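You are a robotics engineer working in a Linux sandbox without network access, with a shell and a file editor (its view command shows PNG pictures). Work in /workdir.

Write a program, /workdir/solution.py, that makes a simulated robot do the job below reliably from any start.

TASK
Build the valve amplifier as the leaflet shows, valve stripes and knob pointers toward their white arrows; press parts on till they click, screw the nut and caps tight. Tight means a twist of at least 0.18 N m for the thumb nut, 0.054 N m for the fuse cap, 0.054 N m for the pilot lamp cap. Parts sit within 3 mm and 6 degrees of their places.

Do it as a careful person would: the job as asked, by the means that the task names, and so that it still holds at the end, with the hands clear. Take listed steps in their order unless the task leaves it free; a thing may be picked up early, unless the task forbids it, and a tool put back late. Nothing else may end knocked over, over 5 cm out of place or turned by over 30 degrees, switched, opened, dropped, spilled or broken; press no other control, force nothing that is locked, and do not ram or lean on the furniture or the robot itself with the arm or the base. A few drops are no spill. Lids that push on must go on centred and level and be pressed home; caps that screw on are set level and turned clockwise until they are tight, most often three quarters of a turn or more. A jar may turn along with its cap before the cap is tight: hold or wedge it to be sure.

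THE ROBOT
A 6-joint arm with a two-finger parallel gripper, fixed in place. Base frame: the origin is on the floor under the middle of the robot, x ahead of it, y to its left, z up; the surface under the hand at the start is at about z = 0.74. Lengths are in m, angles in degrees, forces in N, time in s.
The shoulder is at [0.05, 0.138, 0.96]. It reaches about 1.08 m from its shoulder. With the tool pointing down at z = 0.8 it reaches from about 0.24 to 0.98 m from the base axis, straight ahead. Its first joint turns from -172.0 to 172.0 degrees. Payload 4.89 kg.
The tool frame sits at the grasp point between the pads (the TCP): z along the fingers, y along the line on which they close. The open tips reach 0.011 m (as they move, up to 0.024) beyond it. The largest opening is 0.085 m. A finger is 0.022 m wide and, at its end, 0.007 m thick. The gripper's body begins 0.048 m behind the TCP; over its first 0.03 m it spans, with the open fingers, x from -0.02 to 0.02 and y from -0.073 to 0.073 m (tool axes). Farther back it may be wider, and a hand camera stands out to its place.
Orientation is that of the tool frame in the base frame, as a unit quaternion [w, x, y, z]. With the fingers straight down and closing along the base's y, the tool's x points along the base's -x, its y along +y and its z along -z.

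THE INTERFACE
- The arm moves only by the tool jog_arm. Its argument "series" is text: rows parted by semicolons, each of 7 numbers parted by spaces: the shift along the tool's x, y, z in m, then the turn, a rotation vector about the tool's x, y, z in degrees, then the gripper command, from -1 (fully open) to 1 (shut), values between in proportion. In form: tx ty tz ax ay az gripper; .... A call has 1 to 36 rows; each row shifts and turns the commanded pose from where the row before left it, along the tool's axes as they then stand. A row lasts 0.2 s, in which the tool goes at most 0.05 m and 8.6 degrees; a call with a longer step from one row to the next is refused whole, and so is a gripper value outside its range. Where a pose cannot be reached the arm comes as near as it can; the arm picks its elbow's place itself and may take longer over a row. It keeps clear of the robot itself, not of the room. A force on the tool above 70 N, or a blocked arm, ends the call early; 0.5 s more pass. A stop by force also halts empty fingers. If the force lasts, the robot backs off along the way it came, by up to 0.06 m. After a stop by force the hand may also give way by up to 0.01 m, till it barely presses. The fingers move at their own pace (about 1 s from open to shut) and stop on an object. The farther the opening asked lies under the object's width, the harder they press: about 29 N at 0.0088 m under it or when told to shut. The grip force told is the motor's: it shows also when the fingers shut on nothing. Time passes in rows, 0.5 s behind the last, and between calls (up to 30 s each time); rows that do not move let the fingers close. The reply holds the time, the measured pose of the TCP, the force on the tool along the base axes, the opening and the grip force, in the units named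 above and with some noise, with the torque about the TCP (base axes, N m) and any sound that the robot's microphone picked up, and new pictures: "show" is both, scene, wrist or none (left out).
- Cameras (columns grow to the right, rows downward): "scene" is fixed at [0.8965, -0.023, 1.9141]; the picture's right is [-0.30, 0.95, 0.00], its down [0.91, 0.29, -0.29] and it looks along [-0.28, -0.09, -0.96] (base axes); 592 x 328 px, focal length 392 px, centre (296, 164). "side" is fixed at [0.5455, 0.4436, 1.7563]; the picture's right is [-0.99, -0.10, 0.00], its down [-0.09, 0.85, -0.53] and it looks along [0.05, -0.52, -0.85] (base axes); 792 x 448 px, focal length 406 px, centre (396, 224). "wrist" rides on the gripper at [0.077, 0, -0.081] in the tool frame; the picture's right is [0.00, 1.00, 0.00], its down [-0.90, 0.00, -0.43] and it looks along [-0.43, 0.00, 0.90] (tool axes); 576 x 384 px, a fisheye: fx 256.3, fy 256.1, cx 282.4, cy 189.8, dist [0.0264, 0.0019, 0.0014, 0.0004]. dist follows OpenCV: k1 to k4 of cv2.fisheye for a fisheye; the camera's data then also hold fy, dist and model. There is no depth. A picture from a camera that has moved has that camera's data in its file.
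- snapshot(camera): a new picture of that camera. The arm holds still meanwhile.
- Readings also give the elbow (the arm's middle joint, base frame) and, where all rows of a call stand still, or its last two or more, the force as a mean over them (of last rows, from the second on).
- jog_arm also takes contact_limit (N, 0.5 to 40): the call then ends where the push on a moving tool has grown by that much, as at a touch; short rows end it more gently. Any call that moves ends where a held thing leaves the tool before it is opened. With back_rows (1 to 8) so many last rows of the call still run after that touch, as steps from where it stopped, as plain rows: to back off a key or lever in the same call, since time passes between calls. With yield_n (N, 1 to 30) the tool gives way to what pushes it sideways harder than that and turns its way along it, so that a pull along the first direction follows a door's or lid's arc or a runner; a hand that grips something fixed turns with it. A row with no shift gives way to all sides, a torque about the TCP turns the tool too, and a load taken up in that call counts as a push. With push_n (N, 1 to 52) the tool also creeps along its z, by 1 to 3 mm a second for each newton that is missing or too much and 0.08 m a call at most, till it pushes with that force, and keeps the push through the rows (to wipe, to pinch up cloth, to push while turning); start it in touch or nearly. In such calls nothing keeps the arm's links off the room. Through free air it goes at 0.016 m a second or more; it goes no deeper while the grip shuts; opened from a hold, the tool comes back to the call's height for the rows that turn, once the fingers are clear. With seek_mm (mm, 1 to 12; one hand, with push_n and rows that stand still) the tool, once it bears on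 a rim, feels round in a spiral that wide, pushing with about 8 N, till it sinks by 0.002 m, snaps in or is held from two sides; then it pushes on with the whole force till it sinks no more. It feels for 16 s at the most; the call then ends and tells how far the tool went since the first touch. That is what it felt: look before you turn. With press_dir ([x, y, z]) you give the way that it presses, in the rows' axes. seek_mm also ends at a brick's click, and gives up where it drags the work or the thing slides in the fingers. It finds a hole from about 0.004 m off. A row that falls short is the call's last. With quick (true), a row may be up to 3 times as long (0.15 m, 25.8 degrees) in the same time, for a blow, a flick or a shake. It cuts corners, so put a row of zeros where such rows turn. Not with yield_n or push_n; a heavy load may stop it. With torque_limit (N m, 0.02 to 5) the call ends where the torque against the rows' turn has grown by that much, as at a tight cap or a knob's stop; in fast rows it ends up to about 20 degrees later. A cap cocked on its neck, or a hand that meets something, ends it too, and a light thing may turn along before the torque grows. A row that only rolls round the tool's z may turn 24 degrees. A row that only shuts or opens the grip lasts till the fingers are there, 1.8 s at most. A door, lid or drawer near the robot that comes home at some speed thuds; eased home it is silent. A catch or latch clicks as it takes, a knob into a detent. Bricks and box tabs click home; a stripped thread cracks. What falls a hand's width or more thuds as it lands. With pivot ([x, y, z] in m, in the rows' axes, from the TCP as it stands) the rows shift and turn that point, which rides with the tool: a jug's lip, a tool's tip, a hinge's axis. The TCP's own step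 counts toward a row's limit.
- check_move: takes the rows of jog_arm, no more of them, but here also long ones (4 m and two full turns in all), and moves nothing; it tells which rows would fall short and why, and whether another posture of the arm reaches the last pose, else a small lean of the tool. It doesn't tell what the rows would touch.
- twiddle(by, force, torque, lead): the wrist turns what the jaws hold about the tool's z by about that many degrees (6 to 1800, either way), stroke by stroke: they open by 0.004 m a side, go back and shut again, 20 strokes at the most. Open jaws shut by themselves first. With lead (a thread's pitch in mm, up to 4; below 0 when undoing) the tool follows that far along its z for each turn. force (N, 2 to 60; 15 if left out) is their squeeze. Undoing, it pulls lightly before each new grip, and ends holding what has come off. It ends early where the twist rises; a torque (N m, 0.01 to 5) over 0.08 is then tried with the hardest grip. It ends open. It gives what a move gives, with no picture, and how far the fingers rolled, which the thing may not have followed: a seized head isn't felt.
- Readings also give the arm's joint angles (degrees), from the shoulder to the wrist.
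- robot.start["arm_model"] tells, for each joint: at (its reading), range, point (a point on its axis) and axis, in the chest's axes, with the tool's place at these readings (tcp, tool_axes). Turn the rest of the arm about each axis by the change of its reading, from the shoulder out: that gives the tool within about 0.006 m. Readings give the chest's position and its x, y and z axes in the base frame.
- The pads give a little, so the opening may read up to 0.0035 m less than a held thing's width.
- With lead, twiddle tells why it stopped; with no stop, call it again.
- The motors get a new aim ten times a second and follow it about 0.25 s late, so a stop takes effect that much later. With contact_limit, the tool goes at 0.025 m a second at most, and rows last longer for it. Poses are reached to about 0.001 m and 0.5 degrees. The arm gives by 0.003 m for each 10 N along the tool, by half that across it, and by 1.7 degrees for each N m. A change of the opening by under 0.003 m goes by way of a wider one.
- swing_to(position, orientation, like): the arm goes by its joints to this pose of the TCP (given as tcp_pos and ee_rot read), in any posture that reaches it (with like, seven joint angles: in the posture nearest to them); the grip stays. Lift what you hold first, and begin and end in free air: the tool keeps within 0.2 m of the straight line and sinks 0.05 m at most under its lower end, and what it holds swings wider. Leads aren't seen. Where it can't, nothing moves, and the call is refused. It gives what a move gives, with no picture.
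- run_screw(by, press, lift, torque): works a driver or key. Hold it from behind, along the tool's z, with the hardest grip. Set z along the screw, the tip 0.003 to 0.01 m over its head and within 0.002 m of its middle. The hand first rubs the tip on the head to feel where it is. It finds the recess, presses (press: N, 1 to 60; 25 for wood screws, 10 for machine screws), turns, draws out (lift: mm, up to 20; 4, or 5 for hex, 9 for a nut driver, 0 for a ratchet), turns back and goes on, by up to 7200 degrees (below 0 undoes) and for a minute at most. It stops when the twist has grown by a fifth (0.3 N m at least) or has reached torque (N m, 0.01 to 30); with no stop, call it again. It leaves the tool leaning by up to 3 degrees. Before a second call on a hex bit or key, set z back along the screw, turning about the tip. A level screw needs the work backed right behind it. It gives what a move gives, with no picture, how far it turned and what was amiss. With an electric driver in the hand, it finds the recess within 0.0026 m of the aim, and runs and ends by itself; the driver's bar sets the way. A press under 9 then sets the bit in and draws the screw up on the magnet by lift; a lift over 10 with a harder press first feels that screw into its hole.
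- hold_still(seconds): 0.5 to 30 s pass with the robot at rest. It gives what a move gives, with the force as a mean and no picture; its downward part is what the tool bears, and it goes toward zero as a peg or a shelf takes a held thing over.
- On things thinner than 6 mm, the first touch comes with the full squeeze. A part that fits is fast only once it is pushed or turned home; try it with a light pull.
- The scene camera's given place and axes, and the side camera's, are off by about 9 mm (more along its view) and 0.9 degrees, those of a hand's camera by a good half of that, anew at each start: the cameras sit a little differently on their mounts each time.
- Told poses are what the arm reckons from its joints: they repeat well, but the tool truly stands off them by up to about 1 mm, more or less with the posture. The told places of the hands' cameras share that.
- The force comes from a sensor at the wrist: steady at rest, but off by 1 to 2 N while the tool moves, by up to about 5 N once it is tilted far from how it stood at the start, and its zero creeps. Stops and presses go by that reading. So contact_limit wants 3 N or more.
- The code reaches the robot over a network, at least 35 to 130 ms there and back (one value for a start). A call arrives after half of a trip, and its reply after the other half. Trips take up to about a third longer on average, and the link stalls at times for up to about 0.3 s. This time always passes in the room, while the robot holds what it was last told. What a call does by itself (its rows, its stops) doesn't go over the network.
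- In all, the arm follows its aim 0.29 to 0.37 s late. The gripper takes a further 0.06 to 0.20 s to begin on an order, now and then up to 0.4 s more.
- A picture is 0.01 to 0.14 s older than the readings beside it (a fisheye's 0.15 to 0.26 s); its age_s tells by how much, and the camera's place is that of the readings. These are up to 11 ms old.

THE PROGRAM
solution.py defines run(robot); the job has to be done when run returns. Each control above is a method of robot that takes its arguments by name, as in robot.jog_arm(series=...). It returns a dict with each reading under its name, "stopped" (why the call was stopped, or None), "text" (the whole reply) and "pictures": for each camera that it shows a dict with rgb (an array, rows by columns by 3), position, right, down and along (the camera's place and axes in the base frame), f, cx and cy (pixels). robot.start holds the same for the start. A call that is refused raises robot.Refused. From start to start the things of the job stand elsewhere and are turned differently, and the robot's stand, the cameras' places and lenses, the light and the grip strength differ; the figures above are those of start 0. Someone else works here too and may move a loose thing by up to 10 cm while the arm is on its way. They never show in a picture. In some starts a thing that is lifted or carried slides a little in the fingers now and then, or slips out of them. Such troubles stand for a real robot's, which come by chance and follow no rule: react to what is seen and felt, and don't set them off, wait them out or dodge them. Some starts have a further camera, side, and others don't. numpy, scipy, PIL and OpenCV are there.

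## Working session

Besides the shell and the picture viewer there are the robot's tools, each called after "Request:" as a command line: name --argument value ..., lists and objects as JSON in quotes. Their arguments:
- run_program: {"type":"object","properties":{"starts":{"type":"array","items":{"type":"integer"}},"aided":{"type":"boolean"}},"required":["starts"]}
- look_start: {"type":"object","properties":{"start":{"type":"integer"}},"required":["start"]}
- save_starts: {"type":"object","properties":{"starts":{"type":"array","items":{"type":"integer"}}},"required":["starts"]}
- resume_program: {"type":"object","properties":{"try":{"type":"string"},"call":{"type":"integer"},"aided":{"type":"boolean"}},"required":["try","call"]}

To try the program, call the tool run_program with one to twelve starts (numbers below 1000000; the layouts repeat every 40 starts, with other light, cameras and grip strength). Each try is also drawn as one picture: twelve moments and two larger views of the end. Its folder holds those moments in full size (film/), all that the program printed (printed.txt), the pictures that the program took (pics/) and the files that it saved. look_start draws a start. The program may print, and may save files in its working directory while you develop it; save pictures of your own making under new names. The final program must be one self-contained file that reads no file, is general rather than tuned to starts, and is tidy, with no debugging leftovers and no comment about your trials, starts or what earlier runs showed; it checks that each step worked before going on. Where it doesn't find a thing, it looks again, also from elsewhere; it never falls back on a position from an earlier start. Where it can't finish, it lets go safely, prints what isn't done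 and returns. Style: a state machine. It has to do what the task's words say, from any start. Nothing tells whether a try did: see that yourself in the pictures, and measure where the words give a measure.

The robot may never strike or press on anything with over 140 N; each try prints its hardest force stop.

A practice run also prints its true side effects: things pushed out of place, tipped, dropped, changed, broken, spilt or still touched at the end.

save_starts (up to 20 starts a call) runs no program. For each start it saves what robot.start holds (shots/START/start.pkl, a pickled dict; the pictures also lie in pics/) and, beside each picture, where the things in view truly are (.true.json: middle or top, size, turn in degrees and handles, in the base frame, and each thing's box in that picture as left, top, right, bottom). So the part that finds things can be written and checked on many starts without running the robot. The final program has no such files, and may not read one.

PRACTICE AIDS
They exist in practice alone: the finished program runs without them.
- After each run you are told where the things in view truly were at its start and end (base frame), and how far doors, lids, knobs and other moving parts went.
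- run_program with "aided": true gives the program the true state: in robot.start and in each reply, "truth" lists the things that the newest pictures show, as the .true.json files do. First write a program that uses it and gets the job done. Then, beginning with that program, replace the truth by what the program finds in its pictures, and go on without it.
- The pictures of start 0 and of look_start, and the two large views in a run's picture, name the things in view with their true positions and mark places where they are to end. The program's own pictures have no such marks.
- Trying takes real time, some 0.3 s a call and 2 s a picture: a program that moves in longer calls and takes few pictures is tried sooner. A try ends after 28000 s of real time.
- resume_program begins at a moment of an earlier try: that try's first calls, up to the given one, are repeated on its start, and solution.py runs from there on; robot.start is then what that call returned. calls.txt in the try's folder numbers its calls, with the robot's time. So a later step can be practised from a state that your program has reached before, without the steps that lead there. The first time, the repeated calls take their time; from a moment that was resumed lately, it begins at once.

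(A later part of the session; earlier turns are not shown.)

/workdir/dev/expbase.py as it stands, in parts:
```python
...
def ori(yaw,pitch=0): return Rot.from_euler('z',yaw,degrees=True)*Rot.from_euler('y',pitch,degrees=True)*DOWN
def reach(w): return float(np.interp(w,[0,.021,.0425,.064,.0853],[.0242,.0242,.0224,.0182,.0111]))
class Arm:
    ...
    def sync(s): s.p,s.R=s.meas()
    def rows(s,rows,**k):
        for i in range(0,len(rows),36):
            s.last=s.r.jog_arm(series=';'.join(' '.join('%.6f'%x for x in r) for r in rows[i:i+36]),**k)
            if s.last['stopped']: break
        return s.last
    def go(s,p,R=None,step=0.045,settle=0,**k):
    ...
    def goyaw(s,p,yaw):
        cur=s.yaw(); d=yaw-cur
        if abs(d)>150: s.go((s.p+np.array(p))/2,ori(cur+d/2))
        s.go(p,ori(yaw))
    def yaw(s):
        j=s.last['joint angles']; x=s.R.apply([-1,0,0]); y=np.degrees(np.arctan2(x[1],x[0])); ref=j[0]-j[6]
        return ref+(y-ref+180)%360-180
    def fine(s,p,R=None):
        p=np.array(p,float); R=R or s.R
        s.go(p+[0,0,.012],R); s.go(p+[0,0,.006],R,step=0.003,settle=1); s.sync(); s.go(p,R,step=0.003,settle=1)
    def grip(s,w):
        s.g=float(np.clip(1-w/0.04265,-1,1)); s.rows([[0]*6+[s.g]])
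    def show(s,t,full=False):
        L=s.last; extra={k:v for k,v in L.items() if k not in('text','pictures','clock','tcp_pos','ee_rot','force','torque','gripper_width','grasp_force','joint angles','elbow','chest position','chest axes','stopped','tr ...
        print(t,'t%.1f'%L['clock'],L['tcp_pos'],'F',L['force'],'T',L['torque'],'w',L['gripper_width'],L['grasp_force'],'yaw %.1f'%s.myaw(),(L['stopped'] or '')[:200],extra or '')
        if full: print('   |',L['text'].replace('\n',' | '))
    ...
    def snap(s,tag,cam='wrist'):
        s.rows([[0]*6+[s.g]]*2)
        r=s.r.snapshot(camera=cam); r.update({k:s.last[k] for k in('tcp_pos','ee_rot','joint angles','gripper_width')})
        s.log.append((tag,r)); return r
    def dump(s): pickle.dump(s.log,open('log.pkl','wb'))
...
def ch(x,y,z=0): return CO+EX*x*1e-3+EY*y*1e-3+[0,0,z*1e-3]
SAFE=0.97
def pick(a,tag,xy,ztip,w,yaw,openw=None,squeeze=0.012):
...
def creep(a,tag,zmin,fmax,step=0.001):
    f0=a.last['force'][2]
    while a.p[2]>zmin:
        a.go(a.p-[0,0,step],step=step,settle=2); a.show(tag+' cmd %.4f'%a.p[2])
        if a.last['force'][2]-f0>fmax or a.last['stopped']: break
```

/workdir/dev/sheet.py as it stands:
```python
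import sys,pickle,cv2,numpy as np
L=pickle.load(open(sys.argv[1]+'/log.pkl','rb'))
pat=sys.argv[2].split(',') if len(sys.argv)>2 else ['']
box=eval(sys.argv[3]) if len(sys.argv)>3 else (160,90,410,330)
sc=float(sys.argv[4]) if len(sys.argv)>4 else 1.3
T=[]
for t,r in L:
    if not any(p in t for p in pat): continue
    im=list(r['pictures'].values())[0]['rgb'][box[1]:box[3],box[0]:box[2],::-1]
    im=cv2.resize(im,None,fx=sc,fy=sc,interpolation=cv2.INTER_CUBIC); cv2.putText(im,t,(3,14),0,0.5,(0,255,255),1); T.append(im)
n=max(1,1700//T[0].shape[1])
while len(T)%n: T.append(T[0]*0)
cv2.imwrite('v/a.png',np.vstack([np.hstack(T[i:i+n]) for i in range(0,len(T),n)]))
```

View /workdir/v/a.png

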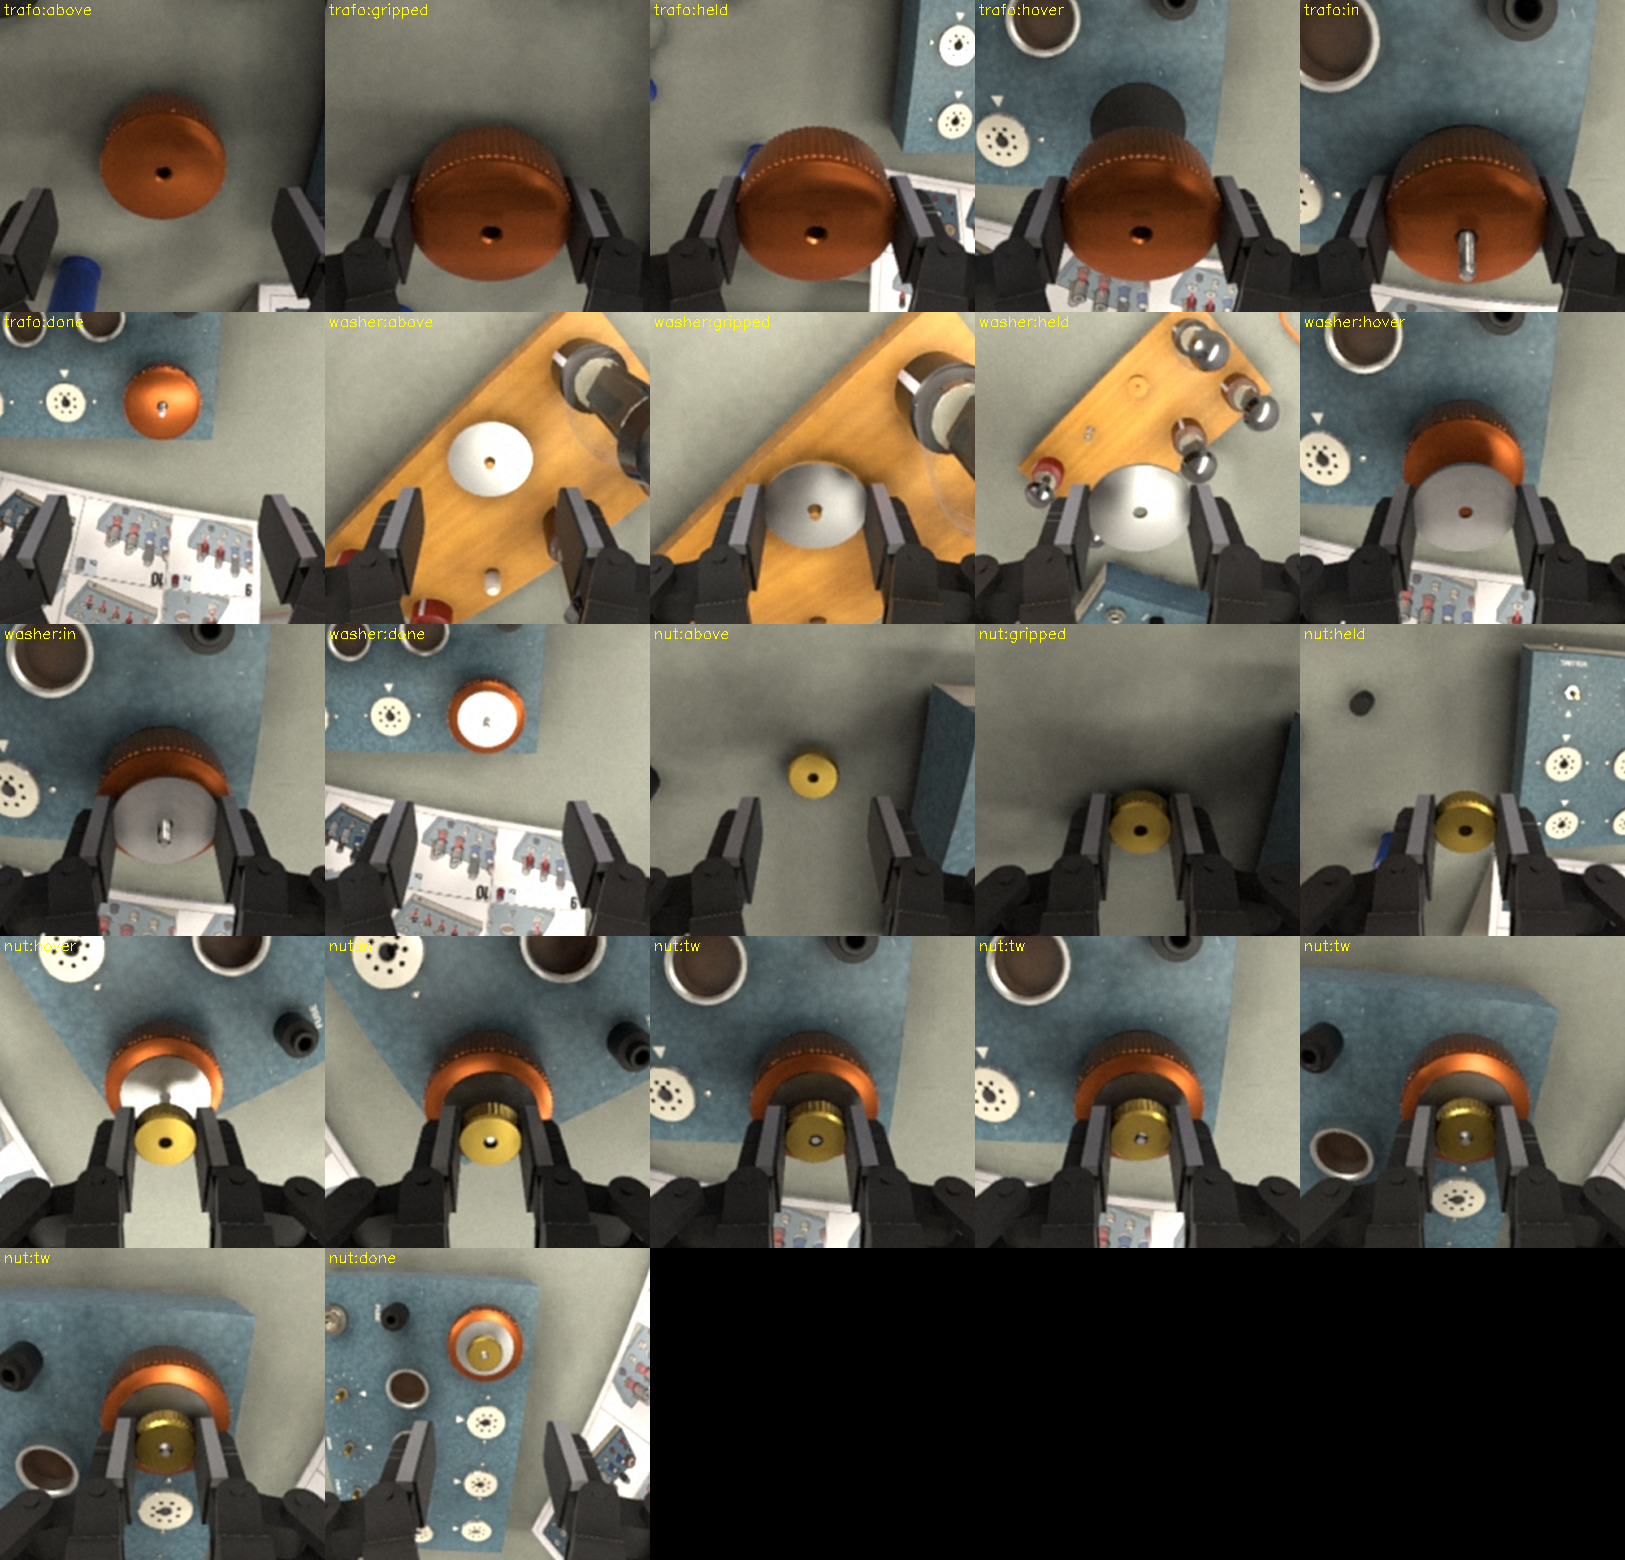

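```bash
cd /workdir; tail -3 runs/008_start0/calls.txt | cut -c1-200; cat > dev/e2.py <<'EOF'
def run(robot):
    a=Arm(robot); a.R=ori(a.yaw())
    a.rows([[0]*6+[0]]); a.sync()
    a.go([a.p[0],a.p[1],SAFE],ori(a.yaw()))
    pick(a,'bulb',(0.585,0.124),0.771,0.009,70,openw=0.025,squeeze=0.004)
    P=ch(-125,-70); off=0.019+reach(.009)
    a.goyaw([P[0],P[1],SAFE],0); a.fine(P+[0,0,0.018+off]); a.snap('bulb:hover'); a.show('hover')
    a.go(P+[0,0,-0.015+off],step=0.002,contact_limit=3); a.show('desc')
    creep(a,'bulb',a.p[2]-0.012,14)
    a.snap('bulb:in')
    a.grip(0.025); a.show('open'); a.go(a.p+[0,0,0.02],step=.01);a.snap('bulb:left'); a.go([P[0],P[1],SAFE],step=.02)
    pick(a,'fuse',(0.521,0.148),0.776,0.006,70,openw=0.022,squeeze=0.004)
    P=ch(-130,-14); off=0.024+reach(.006)
    a.goyaw([P[0],P[1],SAFE],0); a.fine(P+[0,0,0.028+off]); a.snap('fuse:hover'); a.show('hover')
    a.go(P+[0,0,-0.005+off],step=0.002,contact_limit=3); a.show('desc')
    creep(a,'fuse',a.p[2]-0.012,14)
    a.snap('fuse:in')
    a.grip(0.022); a.show('open'); a.go(a.p+[0,0,0.02],step=.01);a.snap('fuse:left'); a.go([P[0],P[1],SAFE],step=.02)
    a.dump()
EOF
cat dev/expbase.py dev/e2.py > solution.py
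```

```text
124 309.7 s jog_arm
125 310.7 s jog_arm
126 310.8 s snapshot
```

Request:
resume_program --try "008_start0" --call 125

```text
start 0: the program ran to its end; ended at 417 s after 87 calls; force stops 0; side effects: none; picture: runs/009_start0/film.png
truly, at the start (base frame, m): amplifier chassis middle [0.706, -0.184, 0.793], turned -91.0 degrees; ring transformer middle [0.738, -0.429, 0.755], turned -68.0 degrees; clamping washer middle [0.543, 0.208, 0.773], turned -110.0 degrees; rectifier valve middle [0.565, 0.268, 0.802], turned -90.0 degrees; power valve middle [0.607, 0.184, 0.794], turned -125.0 degrees; power valve middle [0.629, 0.245, 0.794], turned -80.0 degrees; small valve middle [0.563, 0.064, 0.783], turned -135.0 degrees; small valve middle [0.499, 0.087, 0.783], turned -100.0 degrees; valve shield middle [0.541, -0.337, 0.772], turned 13.0 degrees; valve shield middle [0.694, -0.592, 0.772], turned -158.0 degrees; can capacitor middle [0.758, -0.608, 0.765], turned 66.0 degrees; can capacitor middle [0.837, -0.485, 0.765], turned -8.0 degrees; red knob middle [0.551, -0.537, 0.75], turned 139.0 degrees; cream knob middle [0.885, -0.644, 0.75], turned -81.0 degrees; cream knob middle [0.443, -0.564, 0.75], turned 98.0 degrees; black knob middle [0.631, -0.61, 0.75], turned -25.0 degrees
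truly, at the end (base frame, m): amplifier chassis middle [0.706, -0.184, 0.793], turned -91.0 degrees; ring transformer middle [0.766, -0.07, 0.812], turned -68.0 degrees; clamping washer middle [0.766, -0.069, 0.828], turned -45.0 degrees; fuse middle [0.694, -0.054, 0.814], turned 179.0 degrees; rectifier valve middle [0.565, 0.268, 0.802], turned -90.0 degrees; power valve middle [0.607, 0.184, 0.794], turned -125.0 degrees; power valve middle [0.629, 0.245, 0.794], turned -80.0 degrees; small valve middle [0.563, 0.064, 0.783], turned -135.0 degrees; small valve middle [0.499, 0.087, 0.783], turned -100.0 degrees; valve shield middle [0.541, -0.337, 0.772], turned 13.0 degrees; valve shield middle [0.694, -0.592, 0.772], turned -158.0 degrees; can capacitor middle [0.758, -0.608, 0.765], turned 66.0 degrees; can capacitor middle [0.837, -0.485, 0.765], turned -8.0 degrees; red knob middle [0.551, -0.537, 0.75], turned 139.0 degrees; cream knob middle [0.885, -0.644, 0.75], turned -81.0 degrees; cream knob middle [0.443, -0.564, 0.75], turned 98.0 degrees
0.99, -0.08, 0.69]}
hover t393.1 [0.6933, -0.0531, 0.8722] F [-0.9, 0.5, 0.6] T [-0.08, -0.13, 0.0] w 0.0065 27.5 yaw -0.2  {'mean force': [-0.94, 0.28, 0.43]}
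desc t395.3 [0.694, -0.0536, 0.8614] F [0.3, -0.5, 0.1] T [0.03, -0.07, -0.01] w 0.0065 27.5 yaw -0.2 stopped in row 8: the force on the tool changed by as much as was asked; the commanded pose now lies on the row's line, as far along as the tool got {'stopped in row 8': "the force on the tool changed by as much as was asked; the commanded pose now lies on the row's line, as far along as the tool got"}
fuse cmd 0.8604 t396.5 [0.6941, -0.0531, 0.8607] F [0.8, -3.0, 1.8] T [0.04, -0.15, 0.01] w 0.0065 27.5 yaw -0.2  {'mean force': [0.62, -2.17, 1.51]}
fuse cmd 0.8594 t397.8 [0.6937, -0.0535, 0.8601] F [1.7, -1.0, 1.4] T [-0.02, -0.2, 0.0] w 0.0065 27.7 yaw -0.2  {'mean force': [1.67, -1.1, 1.61]}
fuse cmd 0.8584 t399.0 [0.694, -0.0533, 0.8589] F [-0.1, -0.5, 0.9] T [0.06, -0.18, 0.0] w 0.0065 27.3 yaw -0.2  {'mean force': [0.12, -0.78, 1.07]}
fuse cmd 0.8574 t400.3 [0.6939, -0.0531, 0.8578] F [0.8, -1.1, 1.2] T [-0.14, -0.23, 0.0] w 0.0065 27.2 yaw -0.2  {'mean force': [0.99, -0.78, 1.39]}
fuse cmd 0.8564 t401.5 [0.6939, -0.0536, 0.8572] F [1.7, -0.8, 1.3] T [-0.03, -0.21, 0.0] w 0.0065 27.4 yaw -0.2  {'mean force': [1.81, -0.64, 1.43]}
fuse cmd 0.8554 t402.8 [0.6938, -0.0536, 0.8561] F [0.0, -0.6, 0.6] T [0.03, -0.11, 0.01] w 0.0065 27.7 yaw -0.2  {'mean force': [0.08, -0.77, 0.56]}
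fuse cmd 0.8544 t404.0 [0.6938, -0.0532, 0.8553] F [0.9, -2.6, 1.1] T [0.03, -0.17, 0.01] w 0.0065 27.4 yaw -0.2  {'mean force': [0.76, -2.17, 1.16]}
fuse cmd 0.8534 t405.2 [0.6939, -0.0533, 0.8538] F [0.2, -0.4, 1.0] T [0.01, -0.1, 0.01] w 0.0065 27.9 yaw -0.2  {'mean force': [0.45, -0.47, 1.21]}
fuse cmd 0.8524 t406.5 [0.6938, -0.0534, 0.8532] F [1.9, 0.2, 1.5] T [-0.03, -0.16, 0.0] w 0.0065 27.1 yaw -0.2  {'mean force': [2.16, 0.1, 1.64]}
fuse cmd 0.8514 t407.7 [0.6941, -0.0532, 0.8523] F [0.8, -1.2, 1.1] T [-0.11, -0.23, 0.01] w 0.0065 27.9 yaw -0.2  {'mean force': [0.92, -1.29, 1.32]}
fuse cmd 0.8504 t409.0 [0.6939, -0.0534, 0.8509] F [-0.6, 0.2, 0.9] T [-0.09, -0.19, 0.0] w 0.0065 27.5 yaw -0.2  {'mean force': [-0.2, -0.16, 1.23]}
fuse cmd 0.8494 t410.2 [0.6938, -0.0537, 0.8502] F [-0.8, -0.1, 0.9] T [-0.01, -0.12, 0.01] w 0.0065 27.1 yaw -0.2  {'mean force': [-0.81, -0.09, 0.91]}
open t412.5 [0.6938, -0.0537, 0.8503] F [-1.2, 0.2, 1.1] T [-0.04, -0.16, 0.0] w 0.0221 0.1 yaw -0.2  {'mean force': [-1.1, 0.06, 1.04]}
```

```bash
cd /workdir; cut -c1-200 runs/009_start0/printed.txt | grep -v '^   |' | head -26; python dev/sheet.py runs/009_start0 '' '(210,130,360,300)' 2.2
```

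```text
bulb down t328.9 [0.5851, 0.1239, 0.7943] F [-1.1, 0.1, 0.8] T [-0.02, -0.14, 0.01] w 0.0252 0.0 yaw 70.3  
bulb grip t330.1 [0.5851, 0.1239, 0.7944] F [-1.1, -0.2, 0.8] T [0.03, -0.15, 0.01] w 0.0105 13.1 yaw 70.2  {'mean force': [-0.83, -0.22, 0.82]}
bulb lift t332.4 [0.5844, 0.1237, 0.8251] F [-1.0, 0.1, 0.8] T [-0.03, -0.12, -0.02] w 0.0105 13.2 yaw 70.2  
bulb up t335.0 [0.5842, 0.1237, 0.9695] F [-0.8, 0.1, 0.5] T [-0.02, -0.09, -0.02] w 0.0105 13.3 yaw 70.3  {'mean force': [-0.83, 0.06, 0.61]}
hover t342.5 [0.6377, -0.057, 0.857] F [-0.8, -0.3, 1.0] T [0.02, -0.1, 0.0] w 0.0105 13.0 yaw -0.2  {'mean force': [-0.68, -0.31, 0.94]}
desc t345.1 [0.6372, -0.0579, 0.8408] F [-1.6, -0.9, -0.2] T [-0.02, -0.1, 0.01] w 0.0105 13.0 yaw -0.2 stopped in row 10: the force on the tool changed by as much as was asked; the commanded pose now
bulb cmd 0.8398 t346.4 [0.637, -0.0577, 0.8408] F [-0.6, -2.8, 0.6] T [-0.07, -0.08, 0.0] w 0.0105 12.8 yaw -0.2  {'mean force': [-0.77, -2.75, 0.38]}
bulb cmd 0.8388 t347.6 [0.6371, -0.0578, 0.8408] F [-1.2, -0.8, 3.4] T [-0.01, -0.1, -0.01] w 0.0105 13.0 yaw -0.2  {'mean force': [-1.33, -0.93, 3.16]}
bulb cmd 0.8378 t348.9 [0.6371, -0.0579, 0.8408] F [-1.9, -0.5, 5.3] T [0.01, -0.05, 0.0] w 0.0105 12.7 yaw -0.2  {'mean force': [-1.93, -0.36, 5.5]}
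bulb cmd 0.8368 t350.1 [0.6371, -0.0579, 0.8408] F [-2.5, 0.0, 7.5] T [-0.01, -0.06, 0.0] w 0.0105 13.0 yaw -0.2  {'mean force': [-2.52, -0.12, 7.69]}
bulb cmd 0.8358 t351.3 [0.6371, -0.0577, 0.8408] F [-2.4, -2.0, 9.5] T [-0.03, -0.05, 0.0] w 0.0105 12.9 yaw -0.2  {'mean force': [-2.37, -2.15, 9.63]}
bulb cmd 0.8348 t352.6 [0.6372, -0.0578, 0.8407] F [-3.5, -0.4, 12.2] T [0.03, -0.05, 0.0] w 0.0105 12.8 yaw -0.1  {'mean force': [-3.46, -0.28, 11.97]}
bulb cmd 0.8338 t353.8 [0.6372, -0.0577, 0.8392] F [-2.6, -1.7, 11.4] T [-0.07, -0.12, -0.01] w 0.0105 13.3 yaw -0.2  {'mean force': [-2.69, -1.49, 11.87]}
bulb cmd 0.8328 t355.1 [0.6376, -0.0578, 0.8379] F [-2.3, 0.2, 12.0] T [-0.05, 0.0, 0.0] w 0.0105 13.7 yaw -0.1  {'mean force': [-2.35, 0.19, 11.92]}
bulb cmd 0.8318 t356.3 [0.6376, -0.0577, 0.8378] F [-2.4, -1.7, 11.8] T [-0.09, -0.04, 0.0] w 0.0105 13.8 yaw -0.2  {'mean force': [-2.36, -1.49, 11.89]}
bulb cmd 0.8308 t357.5 [0.6376, -0.0579, 0.8368] F [-1.8, -2.0, 12.6] T [-0.07, 0.02, 0.0] w 0.0105 13.1 yaw -0.2  {'mean force': [-1.7, -2.07, 12.73]}
bulb cmd 0.8298 t358.8 [0.6378, -0.0579, 0.8353] F [-1.5, -2.1, 11.2] T [-0.09, -0.05, 0.02] w 0.0105 12.9 yaw -0.2  {'mean force': [-1.62, -2.16, 11.23]}
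bulb cmd 0.8288 t360.0 [0.6379, -0.0579, 0.8346] F [-2.1, -2.2, 12.1] T [-0.07, -0.05, 0.01] w 0.0105 12.0 yaw -0.2  {'mean force': [-2.06, -2.17, 12.18]}
open t362.8 [0.638, -0.058, 0.8345] F [-0.9, 0.1, 0.7] T [-0.03, -0.11, 0.01] w 0.0252 0.0 yaw -0.2  {'mean force': [-0.97, -0.24, 0.75]}
fuse down t379.3 [0.5212, 0.1483, 0.7997] F [-0.7, 0.2, 1.7] T [-0.02, -0.08, 0.0] w 0.0221 0.0 yaw 69.9  
fuse grip t381.2 [0.5211, 0.1483, 0.7997] F [-0.8, -0.3, 1.4] T [0.03, -0.1, 0.0] w 0.0065 27.8 yaw 69.9  {'mean force': [-0.67, -0.02, 1.6]}
fuse lift t383.5 [0.5208, 0.1484, 0.8301] F [-0.4, -0.6, 0.7] T [0.06, -0.05, -0.03] w 0.0065 27.8 yaw 69.9  
fuse up t386.0 [0.5212, 0.1487, 0.9699] F [-0.9, -0.1, 0.8] T [0.01, -0.11, -0.01] w 0.0065 27.7 yaw 69.9  {'mean force': [-0.99, -0.08, 0.69]}
hover t393.1 [0.6933, -0.0531, 0.8722] F [-0.9, 0.5, 0.6] T [-0.08, -0.13, 0.0] w 0.0065 27.5 yaw -0.2  {'mean force': [-0.94, 0.28, 0.43]}
desc t395.3 [0.694, -0.0536, 0.8614] F [0.3, -0.5, 0.1] T [0.03, -0.07, -0.01] w 0.0065 27.5 yaw -0.2 stopped in row 8: the force on the tool changed by as much as was asked; the commanded pose now li
fuse cmd 0.8604 t396.5 [0.6941, -0.0531, 0.8607] F [0.8, -3.0, 1.8] T [0.04, -0.15, 0.01] w 0.0065 27.5 yaw -0.2  {'mean force': [0.62, -2.17, 1.51]}
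```

View /workdir/v/a.png

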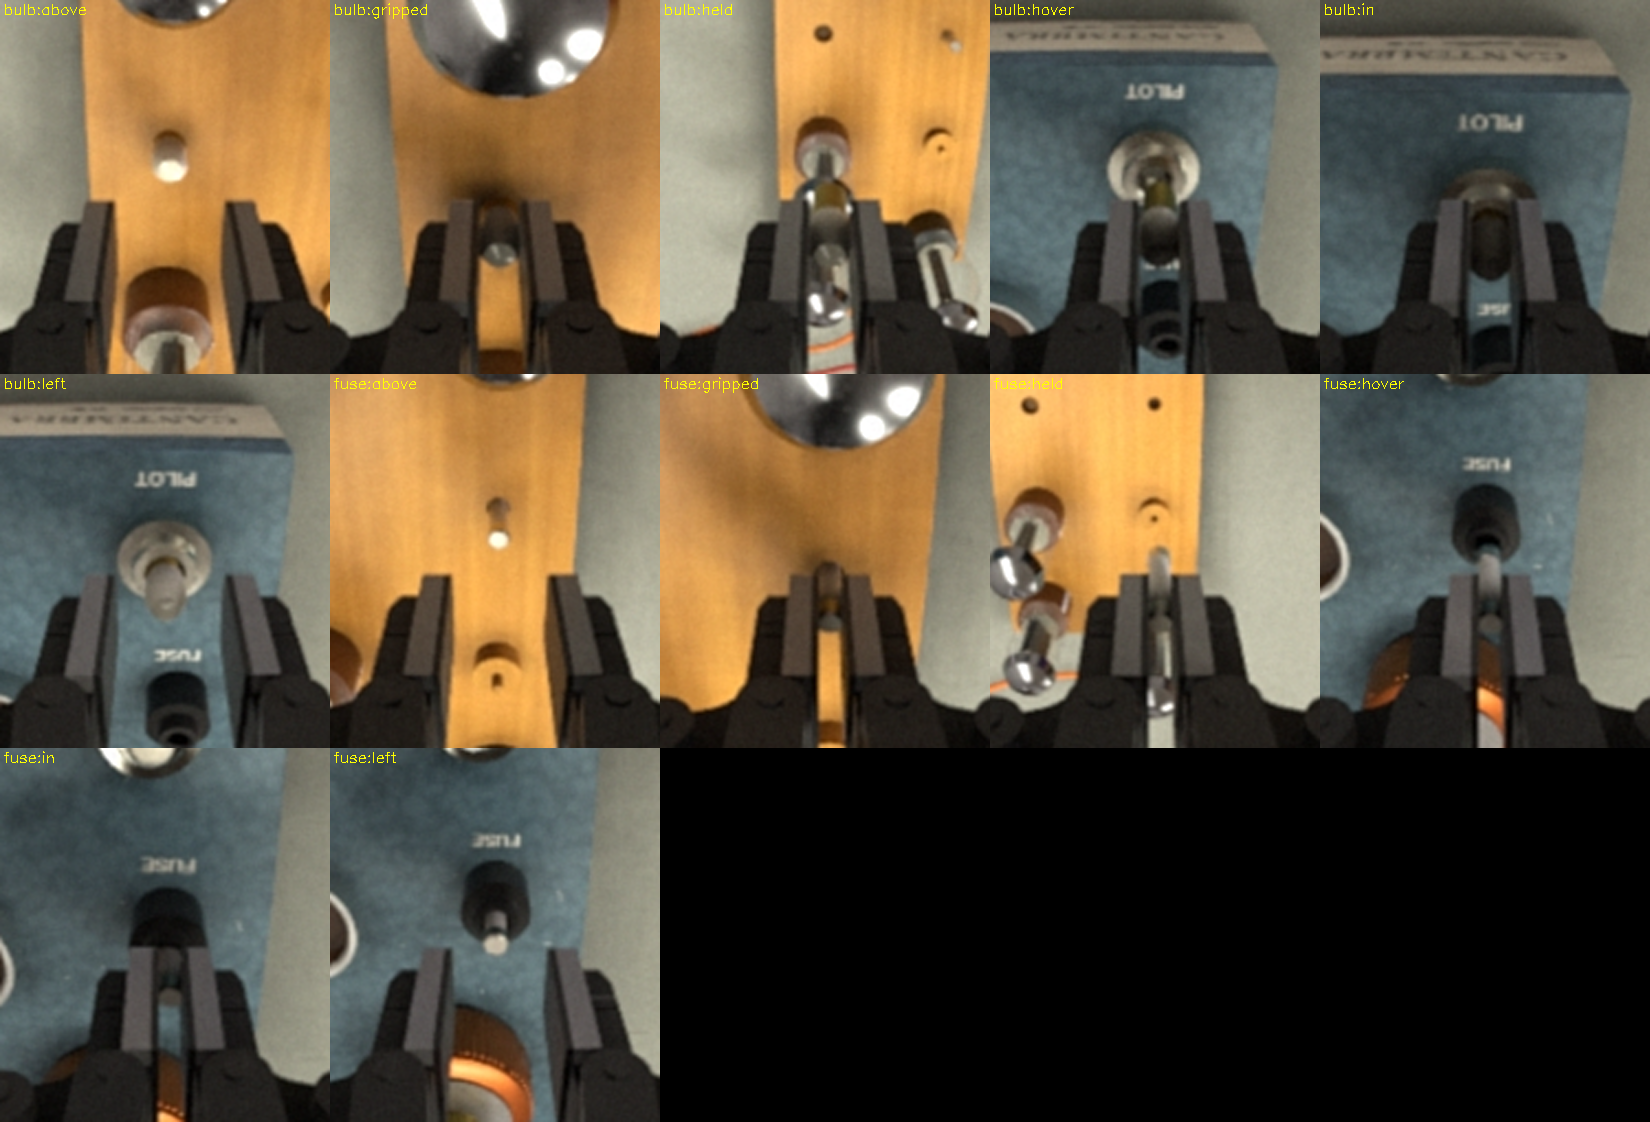

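```bash
cd /workdir; tail -2 runs/009_start0/calls.txt | cut -c1-200; cat > dev/e3.py <<'EOF'
def run(robot):
    a=Arm(robot); a.R=ori(a.yaw())
    a.grip(0); a.sync()
    for tag,P in (('bulb',ch(-125,-70)),('fuse',ch(-130,-14))):
        a.go([P[0],P[1],0.9],ori(0)); a.fine([P[0]+0.0,P[1]+0.003,0.868]); a.go([P[0],P[1]+0.003,0.83],step=0.002,contact_limit=4); a.show(tag+' top')
        for f in (8,16,24):
            a.rows([[0]*6+[1]]*5,push_n=f); a.show('push%d'%f)
        a.sync(); a.go([P[0],P[1],0.9],ori(0))
    for tag,xy,w,zt,P,top in (('lampcap',(0.5226,-0.2716),0.026,0.743,ch(-125,-70),0.034),('fusecap',(0.658,-0.496),0.0206,0.748,ch(-130,-14),0.040)):
        pick(a,tag,xy,zt,w,0,openw=w+0.02)
        off=zt-0.74+reach(w)
        a.goyaw([P[0],P[1],SAFE],90); a.fine(P+[0,0,top+off]); a.snap(tag+':hover'); a.show('hover')
        a.go(P+[0,0,off],step=0.002,contact_limit=6); a.show('desc')
        a.rows([[0]*6+[a.g]]*5,push_n=5); a.show('push')
        a.snap(tag+':in')
        for i in range(6):
            a.rows([[0,0,0,0,0,15,a.g]]*3,push_n=4,torque_limit=0.08); a.show('turn')
            if a.last['stopped']: break
        a.sync()
        for tq in (0.07,0.07,0.09,0.12,0.15,0.2,0.25,0.3):
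            a.last=robot.twiddle(by=720,force=15,torque=tq,lead=1.0); a.show('twiddle %g'%tq)
        a.snap(tag+':tw')
        a.sync(); a.grip(w+0.02); a.go([P[0],P[1],SAFE],step=.02); a.snap(tag+':done')
    a.dump()
EOF
cat dev/expbase.py dev/e3.py > solution.py
```

```text
211 414.7 s snapshot
212 416.5 s jog_arm
```

Request:
resume_program --try "009_start0" --call 212

```text
start 0: the program ran to its end; ended at 797 s after 111 calls; force stops 0; side effects: none; picture: runs/010_start0/film.png
truly, at the start (base frame, m): amplifier chassis middle [0.706, -0.184, 0.793], turned -91.0 degrees; ring transformer middle [0.738, -0.429, 0.755], turned -68.0 degrees; clamping washer middle [0.543, 0.208, 0.773], turned -110.0 degrees; rectifier valve middle [0.565, 0.268, 0.802], turned -90.0 degrees; power valve middle [0.607, 0.184, 0.794], turned -125.0 degrees; power valve middle [0.629, 0.245, 0.794], turned -80.0 degrees; small valve middle [0.563, 0.064, 0.783], turned -135.0 degrees; small valve middle [0.499, 0.087, 0.783], turned -100.0 degrees; valve shield middle [0.541, -0.337, 0.772], turned 13.0 degrees; valve shield middle [0.694, -0.592, 0.772], turned -158.0 degrees; can capacitor middle [0.758, -0.608, 0.765], turned 66.0 degrees; can capacitor middle [0.837, -0.485, 0.765], turned -8.0 degrees; red knob middle [0.551, -0.537, 0.75], turned 139.0 degrees; cream knob middle [0.885, -0.644, 0.75], turned -81.0 degrees; cream knob middle [0.443, -0.564, 0.75], turned 98.0 degrees; black knob middle [0.631, -0.61, 0.75], turned -25.0 degrees
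truly, at the end (base frame, m): amplifier chassis middle [0.706, -0.184, 0.793], turned -91.0 degrees; ring transformer middle [0.766, -0.07, 0.812], turned -68.0 degrees; clamping washer middle [0.766, -0.069, 0.828], turned -45.0 degrees; rectifier valve middle [0.565, 0.268, 0.802], turned -90.0 degrees; power valve middle [0.607, 0.184, 0.794], turned -125.0 degrees; power valve middle [0.629, 0.245, 0.794], turned -80.0 degrees; small valve middle [0.563, 0.064, 0.783], turned -135.0 degrees; small valve middle [0.499, 0.087, 0.783], turned -100.0 degrees; valve shield middle [0.541, -0.337, 0.772], turned 13.0 degrees; valve shield middle [0.694, -0.592, 0.772], turned -158.0 degrees; can capacitor middle [0.758, -0.608, 0.765], turned 66.0 degrees; can capacitor middle [0.837, -0.485, 0.765], turned -8.0 degrees; red knob middle [0.551, -0.537, 0.75], turned 139.0 degrees; cream knob middle [0.885, -0.644, 0.75], turned -81.0 degrees; cream knob middle [0.443, -0.564, 0.75], turned 98.0 degrees; black knob middle [0.631, -0.61, 0.75], turned -25.0 degrees
36, 0.8468] F [-1.6, -0.1, 4.5] T [0.07, -0.03, 0.01] w 0.0211 28.2 yaw 45.3  
turn t653.1 [0.6934, -0.0535, 0.8466] F [-0.8, 0.1, 2.6] T [0.04, -0.04, 0.02] w 0.0211 28.8 yaw 0.0  
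turn t654.3 [0.6935, -0.0534, 0.8463] F [-1.6, 0.7, 4.9] T [-0.01, -0.03, 0.02] w 0.0211 27.9 yaw -45.1  
turn t655.7 [0.6936, -0.0533, 0.8462] F [-0.7, 0.0, 3.1] T [0.12, -0.04, 0.0] w 0.0211 28.4 yaw -90.0  
turn t657.0 [0.6937, -0.0534, 0.846] F [-1.3, -0.1, 3.6] T [0.05, -0.07, 0.01] w 0.0211 28.8 yaw -135.0  
turn t658.2 [0.6937, -0.0535, 0.8458] F [-1.1, -0.9, 3.5] T [0.21, -0.04, 0.02] w 0.0211 28.8 yaw 180.0  
twiddle 0.07 t703.0 [0.6932, -0.0533, 0.8444] F [-0.4, -0.4, -0.3] T [0.07, -0.06, -0.02] w 0.032 0.0 yaw -27.5 the twist at the wrist rose to the torque asked for {'mean force': [-0.45, -0.27, -0.29], 'fingers rolled': 425.0, 'strokes': 5}
twiddle 0.07 t714.8 [0.6932, -0.0533, 0.8445] F [-0.2, -0.4, 0.2] T [0.06, -0.02, 0.0] w 0.032 0.0 yaw -31.5 the twist at the wrist rose to the torque asked for {'mean force': [-0.35, -0.43, -0.03], 'fingers rolled': 1.0, 'strokes': 2}
twiddle 0.09 t727.1 [0.6931, -0.0533, 0.8447] F [-0.7, -1.4, 0.5] T [0.21, -0.08, 0.0] w 0.032 0.0 yaw -40.6 the twist at the wrist rose to the torque asked for {'mean force': [-0.61, -1.39, 0.22], 'fingers rolled': 1.0, 'strokes': 2}
twiddle 0.12 t739.4 [0.6931, -0.0533, 0.8448] F [-0.6, -0.9, -0.2] T [0.15, -0.08, 0.0] w 0.0323 0.1 yaw -48.9 the twist at the wrist rose to the torque asked for {'mean force': [-0.77, -0.89, -0.27], 'fingers rolled': 1.0, 'strokes': 2}
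twiddle 0.15 t752.0 [0.6932, -0.0532, 0.8452] F [-1.3, -0.4, 0.5] T [0.06, -0.19, 0.01] w 0.0323 0.0 yaw -55.9 the twist at the wrist rose to the torque asked for {'mean force': [-1.15, -0.39, 0.47], 'fingers rolled': 1.0, 'strokes': 2}
twiddle 0.2 t764.3 [0.6933, -0.0531, 0.8453] F [-1.5, 0.0, 0.0] T [0.01, -0.21, -0.02] w 0.0323 0.1 yaw -73.7 the twist at the wrist rose to the torque asked for {'mean force': [-1.1, 0.12, -0.03], 'fingers rolled': 15.0, 'strokes': 2}
twiddle 0.25 t777.2 [0.6935, -0.053, 0.8454] F [-1.4, -0.7, 0.5] T [0.11, -0.19, -0.01] w 0.032 0.1 yaw -97.7 the twist at the wrist rose to the torque asked for {'mean force': [-1.2, -0.54, 0.33], 'fingers rolled': 7.0, 'strokes': 2}
twiddle 0.3 t791.3 [0.6941, -0.0531, 0.8455] F [-0.5, -0.5, 0.4] T [0.07, -0.06, -0.01] w 0.032 0.2 yaw -129.4 the twist at the wrist rose to the torque asked for {'mean force': [-0.41, -0.19, 0.53], 'fingers rolled': 28.0, 'strokes': 2}
```

```bash
cd /workdir; cut -c1-260 runs/010_start0/printed.txt | grep -v '^   |' | head -38; python dev/sheet.py runs/010_start0 '' '(210,130,360,300)' 1.8
```

```text
bulb top t424.9 [0.6379, -0.0547, 0.8502] F [-0.6, -0.2, 2.0] T [0.05, -0.07, 0.0] w 0.0 23.5 yaw 0.2 stopped in row 11: the force on the tool changed by as much as was asked; the commanded pose now lies on the row's line, as far along as the tool got {'stoppe
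push8 t426.5 [0.6382, -0.0548, 0.8501] F [-1.4, -0.2, 7.7] T [0.06, -0.03, 0.0] w 0.0 23.3 yaw 0.2  {'mean force': [-1.64, -0.16, 6.72]}
push16 t428.2 [0.6385, -0.0553, 0.8498] F [-1.5, 1.2, 14.2] T [0.02, -0.06, -0.02] w 0.0 23.1 yaw 0.3  {'mean force': [-1.71, 1.25, 14.02]}
push24 t429.8 [0.6389, -0.0556, 0.8496] F [-2.7, 0.2, 23.1] T [-0.05, -0.01, -0.02] w 0.0 23.5 yaw 0.3  {'mean force': [-2.53, 0.43, 22.06]}
fuse top t437.8 [0.6941, -0.05, 0.8541] F [-0.9, 0.2, 1.5] T [-0.03, -0.1, 0.01] w 0.0 23.1 yaw -0.1 stopped in row 10: the force on the tool changed by as much as was asked; the commanded pose now lies on the row's line, as far along as the tool got {'stopped
push8 t439.4 [0.6948, -0.0508, 0.854] F [-1.0, -0.2, 6.8] T [-0.04, -0.08, 0.02] w 0.0 22.8 yaw -0.1  {'mean force': [-1.33, -0.11, 6.77]}
push16 t441.0 [0.695, -0.0508, 0.8538] F [-0.7, -0.4, 16.0] T [-0.02, 0.0, 0.02] w 0.0 23.1 yaw -0.1  {'mean force': [-0.91, -0.08, 14.84]}
push24 t442.7 [0.6952, -0.0508, 0.8537] F [-1.4, -0.1, 24.1] T [-0.01, 0.07, -0.02] w 0.0 23.2 yaw -0.1  {'mean force': [-1.09, -0.24, 22.67]}
lampcap down t455.0 [0.5228, -0.2715, 0.7819] F [-1.0, 0.1, 0.5] T [-0.01, -0.12, 0.01] w 0.0459 0.0 yaw 0.3 stopped in row 8: the force on the tool changed by as much as was asked; the commanded pose now lies on the row's line, as far along as the tool got {'
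lampcap grip t456.5 [0.5229, -0.2718, 0.7838] F [-1.6, 0.1, 3.8] T [-0.1, -0.18, -0.02] w 0.0235 23.7 yaw 0.3  {'mean force': [-1.57, 0.18, 3.05]}
lampcap lift t458.6 [0.5222, -0.2718, 0.7967] F [-0.5, -0.2, 0.0] T [0.02, -0.06, -0.02] w 0.0235 23.5 yaw 0.3  
lampcap up t461.1 [0.5224, -0.2724, 0.9697] F [-1.0, -0.5, 0.3] T [0.06, -0.14, -0.02] w 0.0235 23.2 yaw 0.3  {'mean force': [-0.99, -0.4, 0.31]}
hover t469.3 [0.6376, -0.0581, 0.8569] F [-0.6, -0.2, 0.2] T [0.03, -0.09, 0.0] w 0.0235 23.6 yaw 90.0  {'mean force': [-0.56, -0.26, 0.26]}
desc t470.9 [0.6372, -0.0573, 0.8501] F [-1.3, 0.7, 1.4] T [-0.04, -0.2, 0.0] w 0.0235 24.2 yaw 90.0 stopped in row 5: the force on the tool changed by as much as was asked; the commanded pose now lies on the row's line, as far along as the tool got {'stopped 
push t472.5 [0.6373, -0.0573, 0.8501] F [-2.2, 3.3, 4.1] T [-0.01, -0.07, 0.0] w 0.0235 23.6 yaw 90.0  {'mean force': [-2.24, 2.83, 4.29]}
turn t474.8 [0.6379, -0.0575, 0.8499] F [-1.0, 0.8, 3.4] T [-0.02, -0.1, 0.01] w 0.0235 23.6 yaw 44.8  
turn t476.1 [0.6379, -0.0579, 0.8497] F [-1.1, -0.4, 3.5] T [0.03, -0.17, 0.01] w 0.0235 23.6 yaw -0.5  
turn t477.5 [0.6378, -0.0584, 0.8494] F [0.6, -2.0, 2.8] T [-0.17, -0.03, 0.02] w 0.0235 23.5 yaw -45.2  
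turn t478.8 [0.6374, -0.0585, 0.8492] F [-3.3, -3.5, 3.7] T [0.04, -0.11, 0.02] w 0.0235 24.0 yaw -90.4  
turn t480.0 [0.637, -0.0583, 0.8491] F [-3.4, -0.6, 3.7] T [0.02, 0.01, 0.02] w 0.0235 23.8 yaw -135.2  
turn t481.3 [0.6369, -0.0579, 0.8489] F [-4.1, 0.1, 4.2] T [-0.09, -0.07, 0.0] w 0.0235 23.9 yaw 179.7  
twiddle 0.07 t526.4 [0.6375, -0.058, 0.8479] F [-1.2, -0.2, 1.0] T [0.02, -0.16, -0.01] w 0.0354 0.0 yaw -29.7 the twist at the wrist rose to the torque asked for {'mean force': [-1.23, -0.35, 1.26], 'fingers rolled': 425.0, 'strokes': 5}
twiddle 0.07 t538.2 [0.6374, -0.058, 0.848] F [-0.8, -0.2, 0.0] T [0.03, -0.1, -0.01] w 0.0354 0.1 yaw -33.0 the twist at the wrist rose to the torque asked for {'mean force': [-0.66, -0.06, -0.05], 'fingers rolled': 1.0, 'strokes': 2}
twiddle 0.09 t549.9 [0.6374, -0.058, 0.848] F [-0.8, 0.1, 0.1] T [-0.02, -0.1, -0.02] w 0.0354 0.0 yaw -37.1 the twist at the wrist rose to the torque asked for {'mean force': [-0.93, -0.07, 0.14], 'fingers rolled': 1.0, 'strokes': 2}
twiddle 0.12 t562.0 [0.6373, -0.0579, 0.8482] F [-1.0, 0.2, -0.5] T [-0.04, -0.15, 0.0] w 0.0354 0.1 yaw -47.5 the twist at the wrist rose to the torque asked for {'mean force': [-1.0, 0.05, -0.48], 'fingers rolled': 1.0, 'strokes': 2}
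twiddle 0.15 t574.0 [0.6372, -0.0577, 0.8482] F [-0.5, -0.4, 0.0] T [0.04, -0.06, -0.01] w 0.0354 0.0 yaw -57.2 the twist at the wrist rose to the torque asked for {'mean force': [-0.45, -0.39, 0.05], 'fingers rolled': 1.0, 'strokes': 2}
twiddle 0.2 t586.0 [0.6372, -0.0575, 0.8483] F [-1.3, -0.3, 0.3] T [0.04, -0.17, -0.02] w 0.036 0.1 yaw -68.0 the twist at the wrist rose to the torque asked for {'mean force': [-1.18, -0.14, 0.35], 'fingers rolled': 7.0, 'strokes': 2}
twiddle 0.25 t598.6 [0.6374, -0.0569, 0.8482] F [-0.1, -0.1, 0.1] T [0.0, -0.01, -0.01] w 0.0354 0.0 yaw -85.5 the twist at the wrist rose to the torque asked for {'mean force': [-0.09, 0.12, 0.19], 'fingers rolled': 16.0, 'strokes': 2}
twiddle 0.3 t611.2 [0.6378, -0.0567, 0.8483] F [-1.2, -0.2, -0.2] T [0.04, -0.16, -0.02] w 0.0354 0.1 yaw -110.6 the twist at the wrist rose to the torque asked for {'mean force': [-1.23, -0.14, -0.13], 'fingers rolled': 22.0, 'strokes': 2}
fusecap down t630.5 [0.658, -0.496, 0.772] F [-0.5, -0.1, -0.6] T [0.01, -0.07, 0.0] w 0.0401 0.1 yaw -0.2  
fusecap grip t631.9 [0.6581, -0.496, 0.7722] F [-0.8, -0.3, -0.1] T [0.02, -0.11, 0.01] w 0.0211 28.5 yaw -0.2  {'mean force': [-0.85, -0.25, -0.39]}
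fusecap lift t634.2 [0.6579, -0.4957, 0.802] F [-0.4, -0.4, -0.2] T [0.07, -0.04, -0.02] w 0.0211 29.4 yaw -0.2  
fusecap up t636.7 [0.6578, -0.4961, 0.9699] F [-0.6, 0.5, 0.0] T [-0.07, -0.08, -0.04] w 0.0211 29.3 yaw -0.2  {'mean force': [-0.7, 0.52, 0.09]}
hover t644.8 [0.6936, -0.0533, 0.8679] F [-0.2, -0.5, -0.2] T [0.05, -0.03, -0.01] w 0.0211 29.1 yaw 90.2  {'mean force': [-0.35, -0.72, -0.38]}
desc t647.9 [0.6935, -0.0537, 0.847] F [-0.3, 0.1, 0.2] T [-0.03, -0.06, 0.0] w 0.0211 28.2 yaw 90.2 stopped in row 12: the force on the tool changed by as much as was asked; the commanded pose now lies on the row's line, as far along as the tool got {'stopped
push t649.5 [0.6935, -0.0537, 0.847] F [-1.4, 0.2, 4.9] T [0.02, 0.01, 0.0] w 0.0211 29.2 yaw 90.2  {'mean force': [-1.36, 0.2, 4.39]}
turn t651.8 [0.6934, -0.0536, 0.8468] F [-1.6, -0.1, 4.5] T [0.07, -0.03, 0.01] w 0.0211 28.2 yaw 45.3  
turn t653.1 [0.6934, -0.0535, 0.8466] F [-0.8, 0.1, 2.6] T [0.04, -0.04, 0.02] w 0.0211 28.8 yaw 0.0  
```

View /workdir/v/a.png

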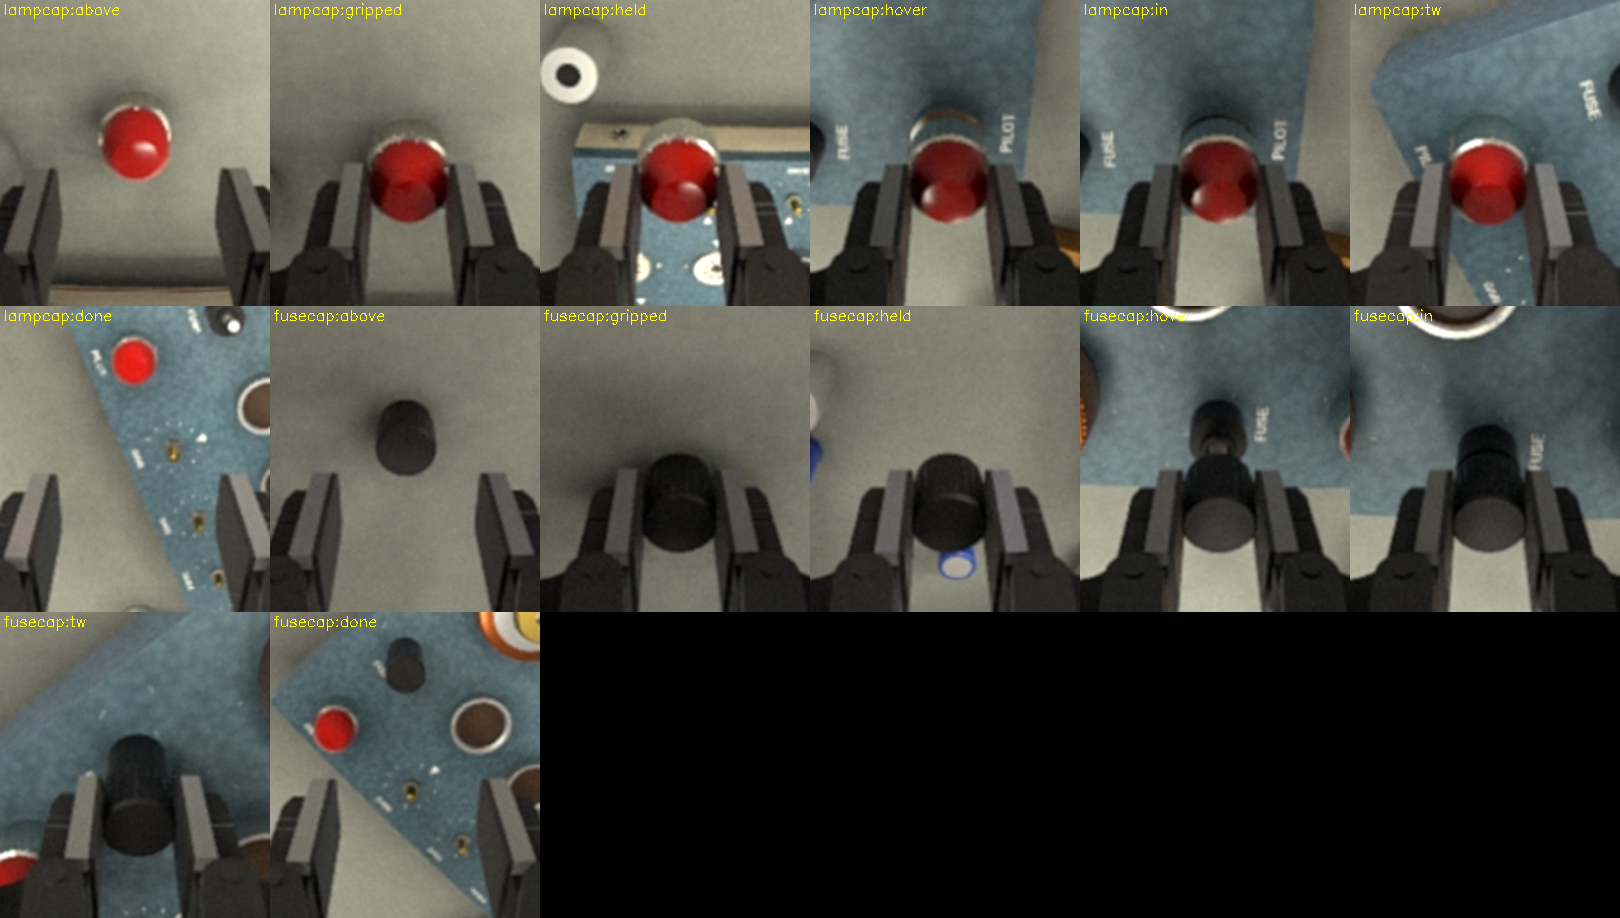

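```bash
cd /workdir; tail -2 runs/010_start0/calls.txt | cut -c1-200; cat > dev/e4.py <<'EOF'
def run(robot):
    a=Arm(robot); a.R=ori(a.yaw())
    a.grip(0.04); a.sync(); a.go(a.p+[0,0,0.0],ori(a.yaw()))
    def place(tag,P,yaw,off,top,w,fmax=30,depth=0.016):
        a.goyaw([P[0],P[1],SAFE+0.03],yaw); a.fine(P+[0,0,top+0.004+off]); a.snap(tag+':hover'); a.show('hover')
        a.go(P+[0,0,off-0.005],step=0.002,contact_limit=5); a.show('desc h=%.4f'%(a.p[2]-off-P[2]))
        creep(a,tag,a.p[2]-depth,fmax)
        a.snap(tag+':in')
        a.sync(); a.go(a.p,settle=2);a.show('relax h=%.4f'%(a.p[2]-off-P[2]))
        a.go(a.p+[0,0,0.001],settle=2);a.show('pull')
        a.go(a.p+[0,0,0.001],settle=2);a.show('pull')
        a.grip(w+0.012); a.show('open'); a.go(a.p+[0,0,0.03],step=.01);a.snap(tag+':left'); a.go([P[0],P[1],SAFE+0.03],step=.03)
    pick(a,'red',(0.551,-0.537),0.746,0.021,-65,openw=0.041)
    place('red',ch(-55,-68),-65+130.3,0.006+reach(.021),0.016,0.021)
    pick(a,'cream',(0.443,-0.564),0.746,0.021,-90-40,openw=0.041)
    place('cream',ch(5,-68),-130+171.3,0.006+reach(.021),0.016,0.021)
    pick(a,'cap',(0.837,-0.485),0.770,0.030,0,openw=0.05)
    place('cap',ch(-68,-4),0,0.030+reach(.03),0.012,0.03)
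    a.dump()
EOF
sed -i "s/(L\['stopped'\] or '')\[:200\]/(L['stopped'] or '')[:50]/; s/'stopped','truth',/'stopped','truth','mean force',/; s/for k,v in L.items() if k not in/for k,v in L.items() if not k.startswith('stopped') and k not in/; s/'F',L\['force'\]/'F',L.get('mean force',L['force'])/" dev/expbase.py
cat dev/expbase.py dev/e4.py > solution.py
```

```text
322 797.2 s jog_arm
323 797.2 s snapshot
```

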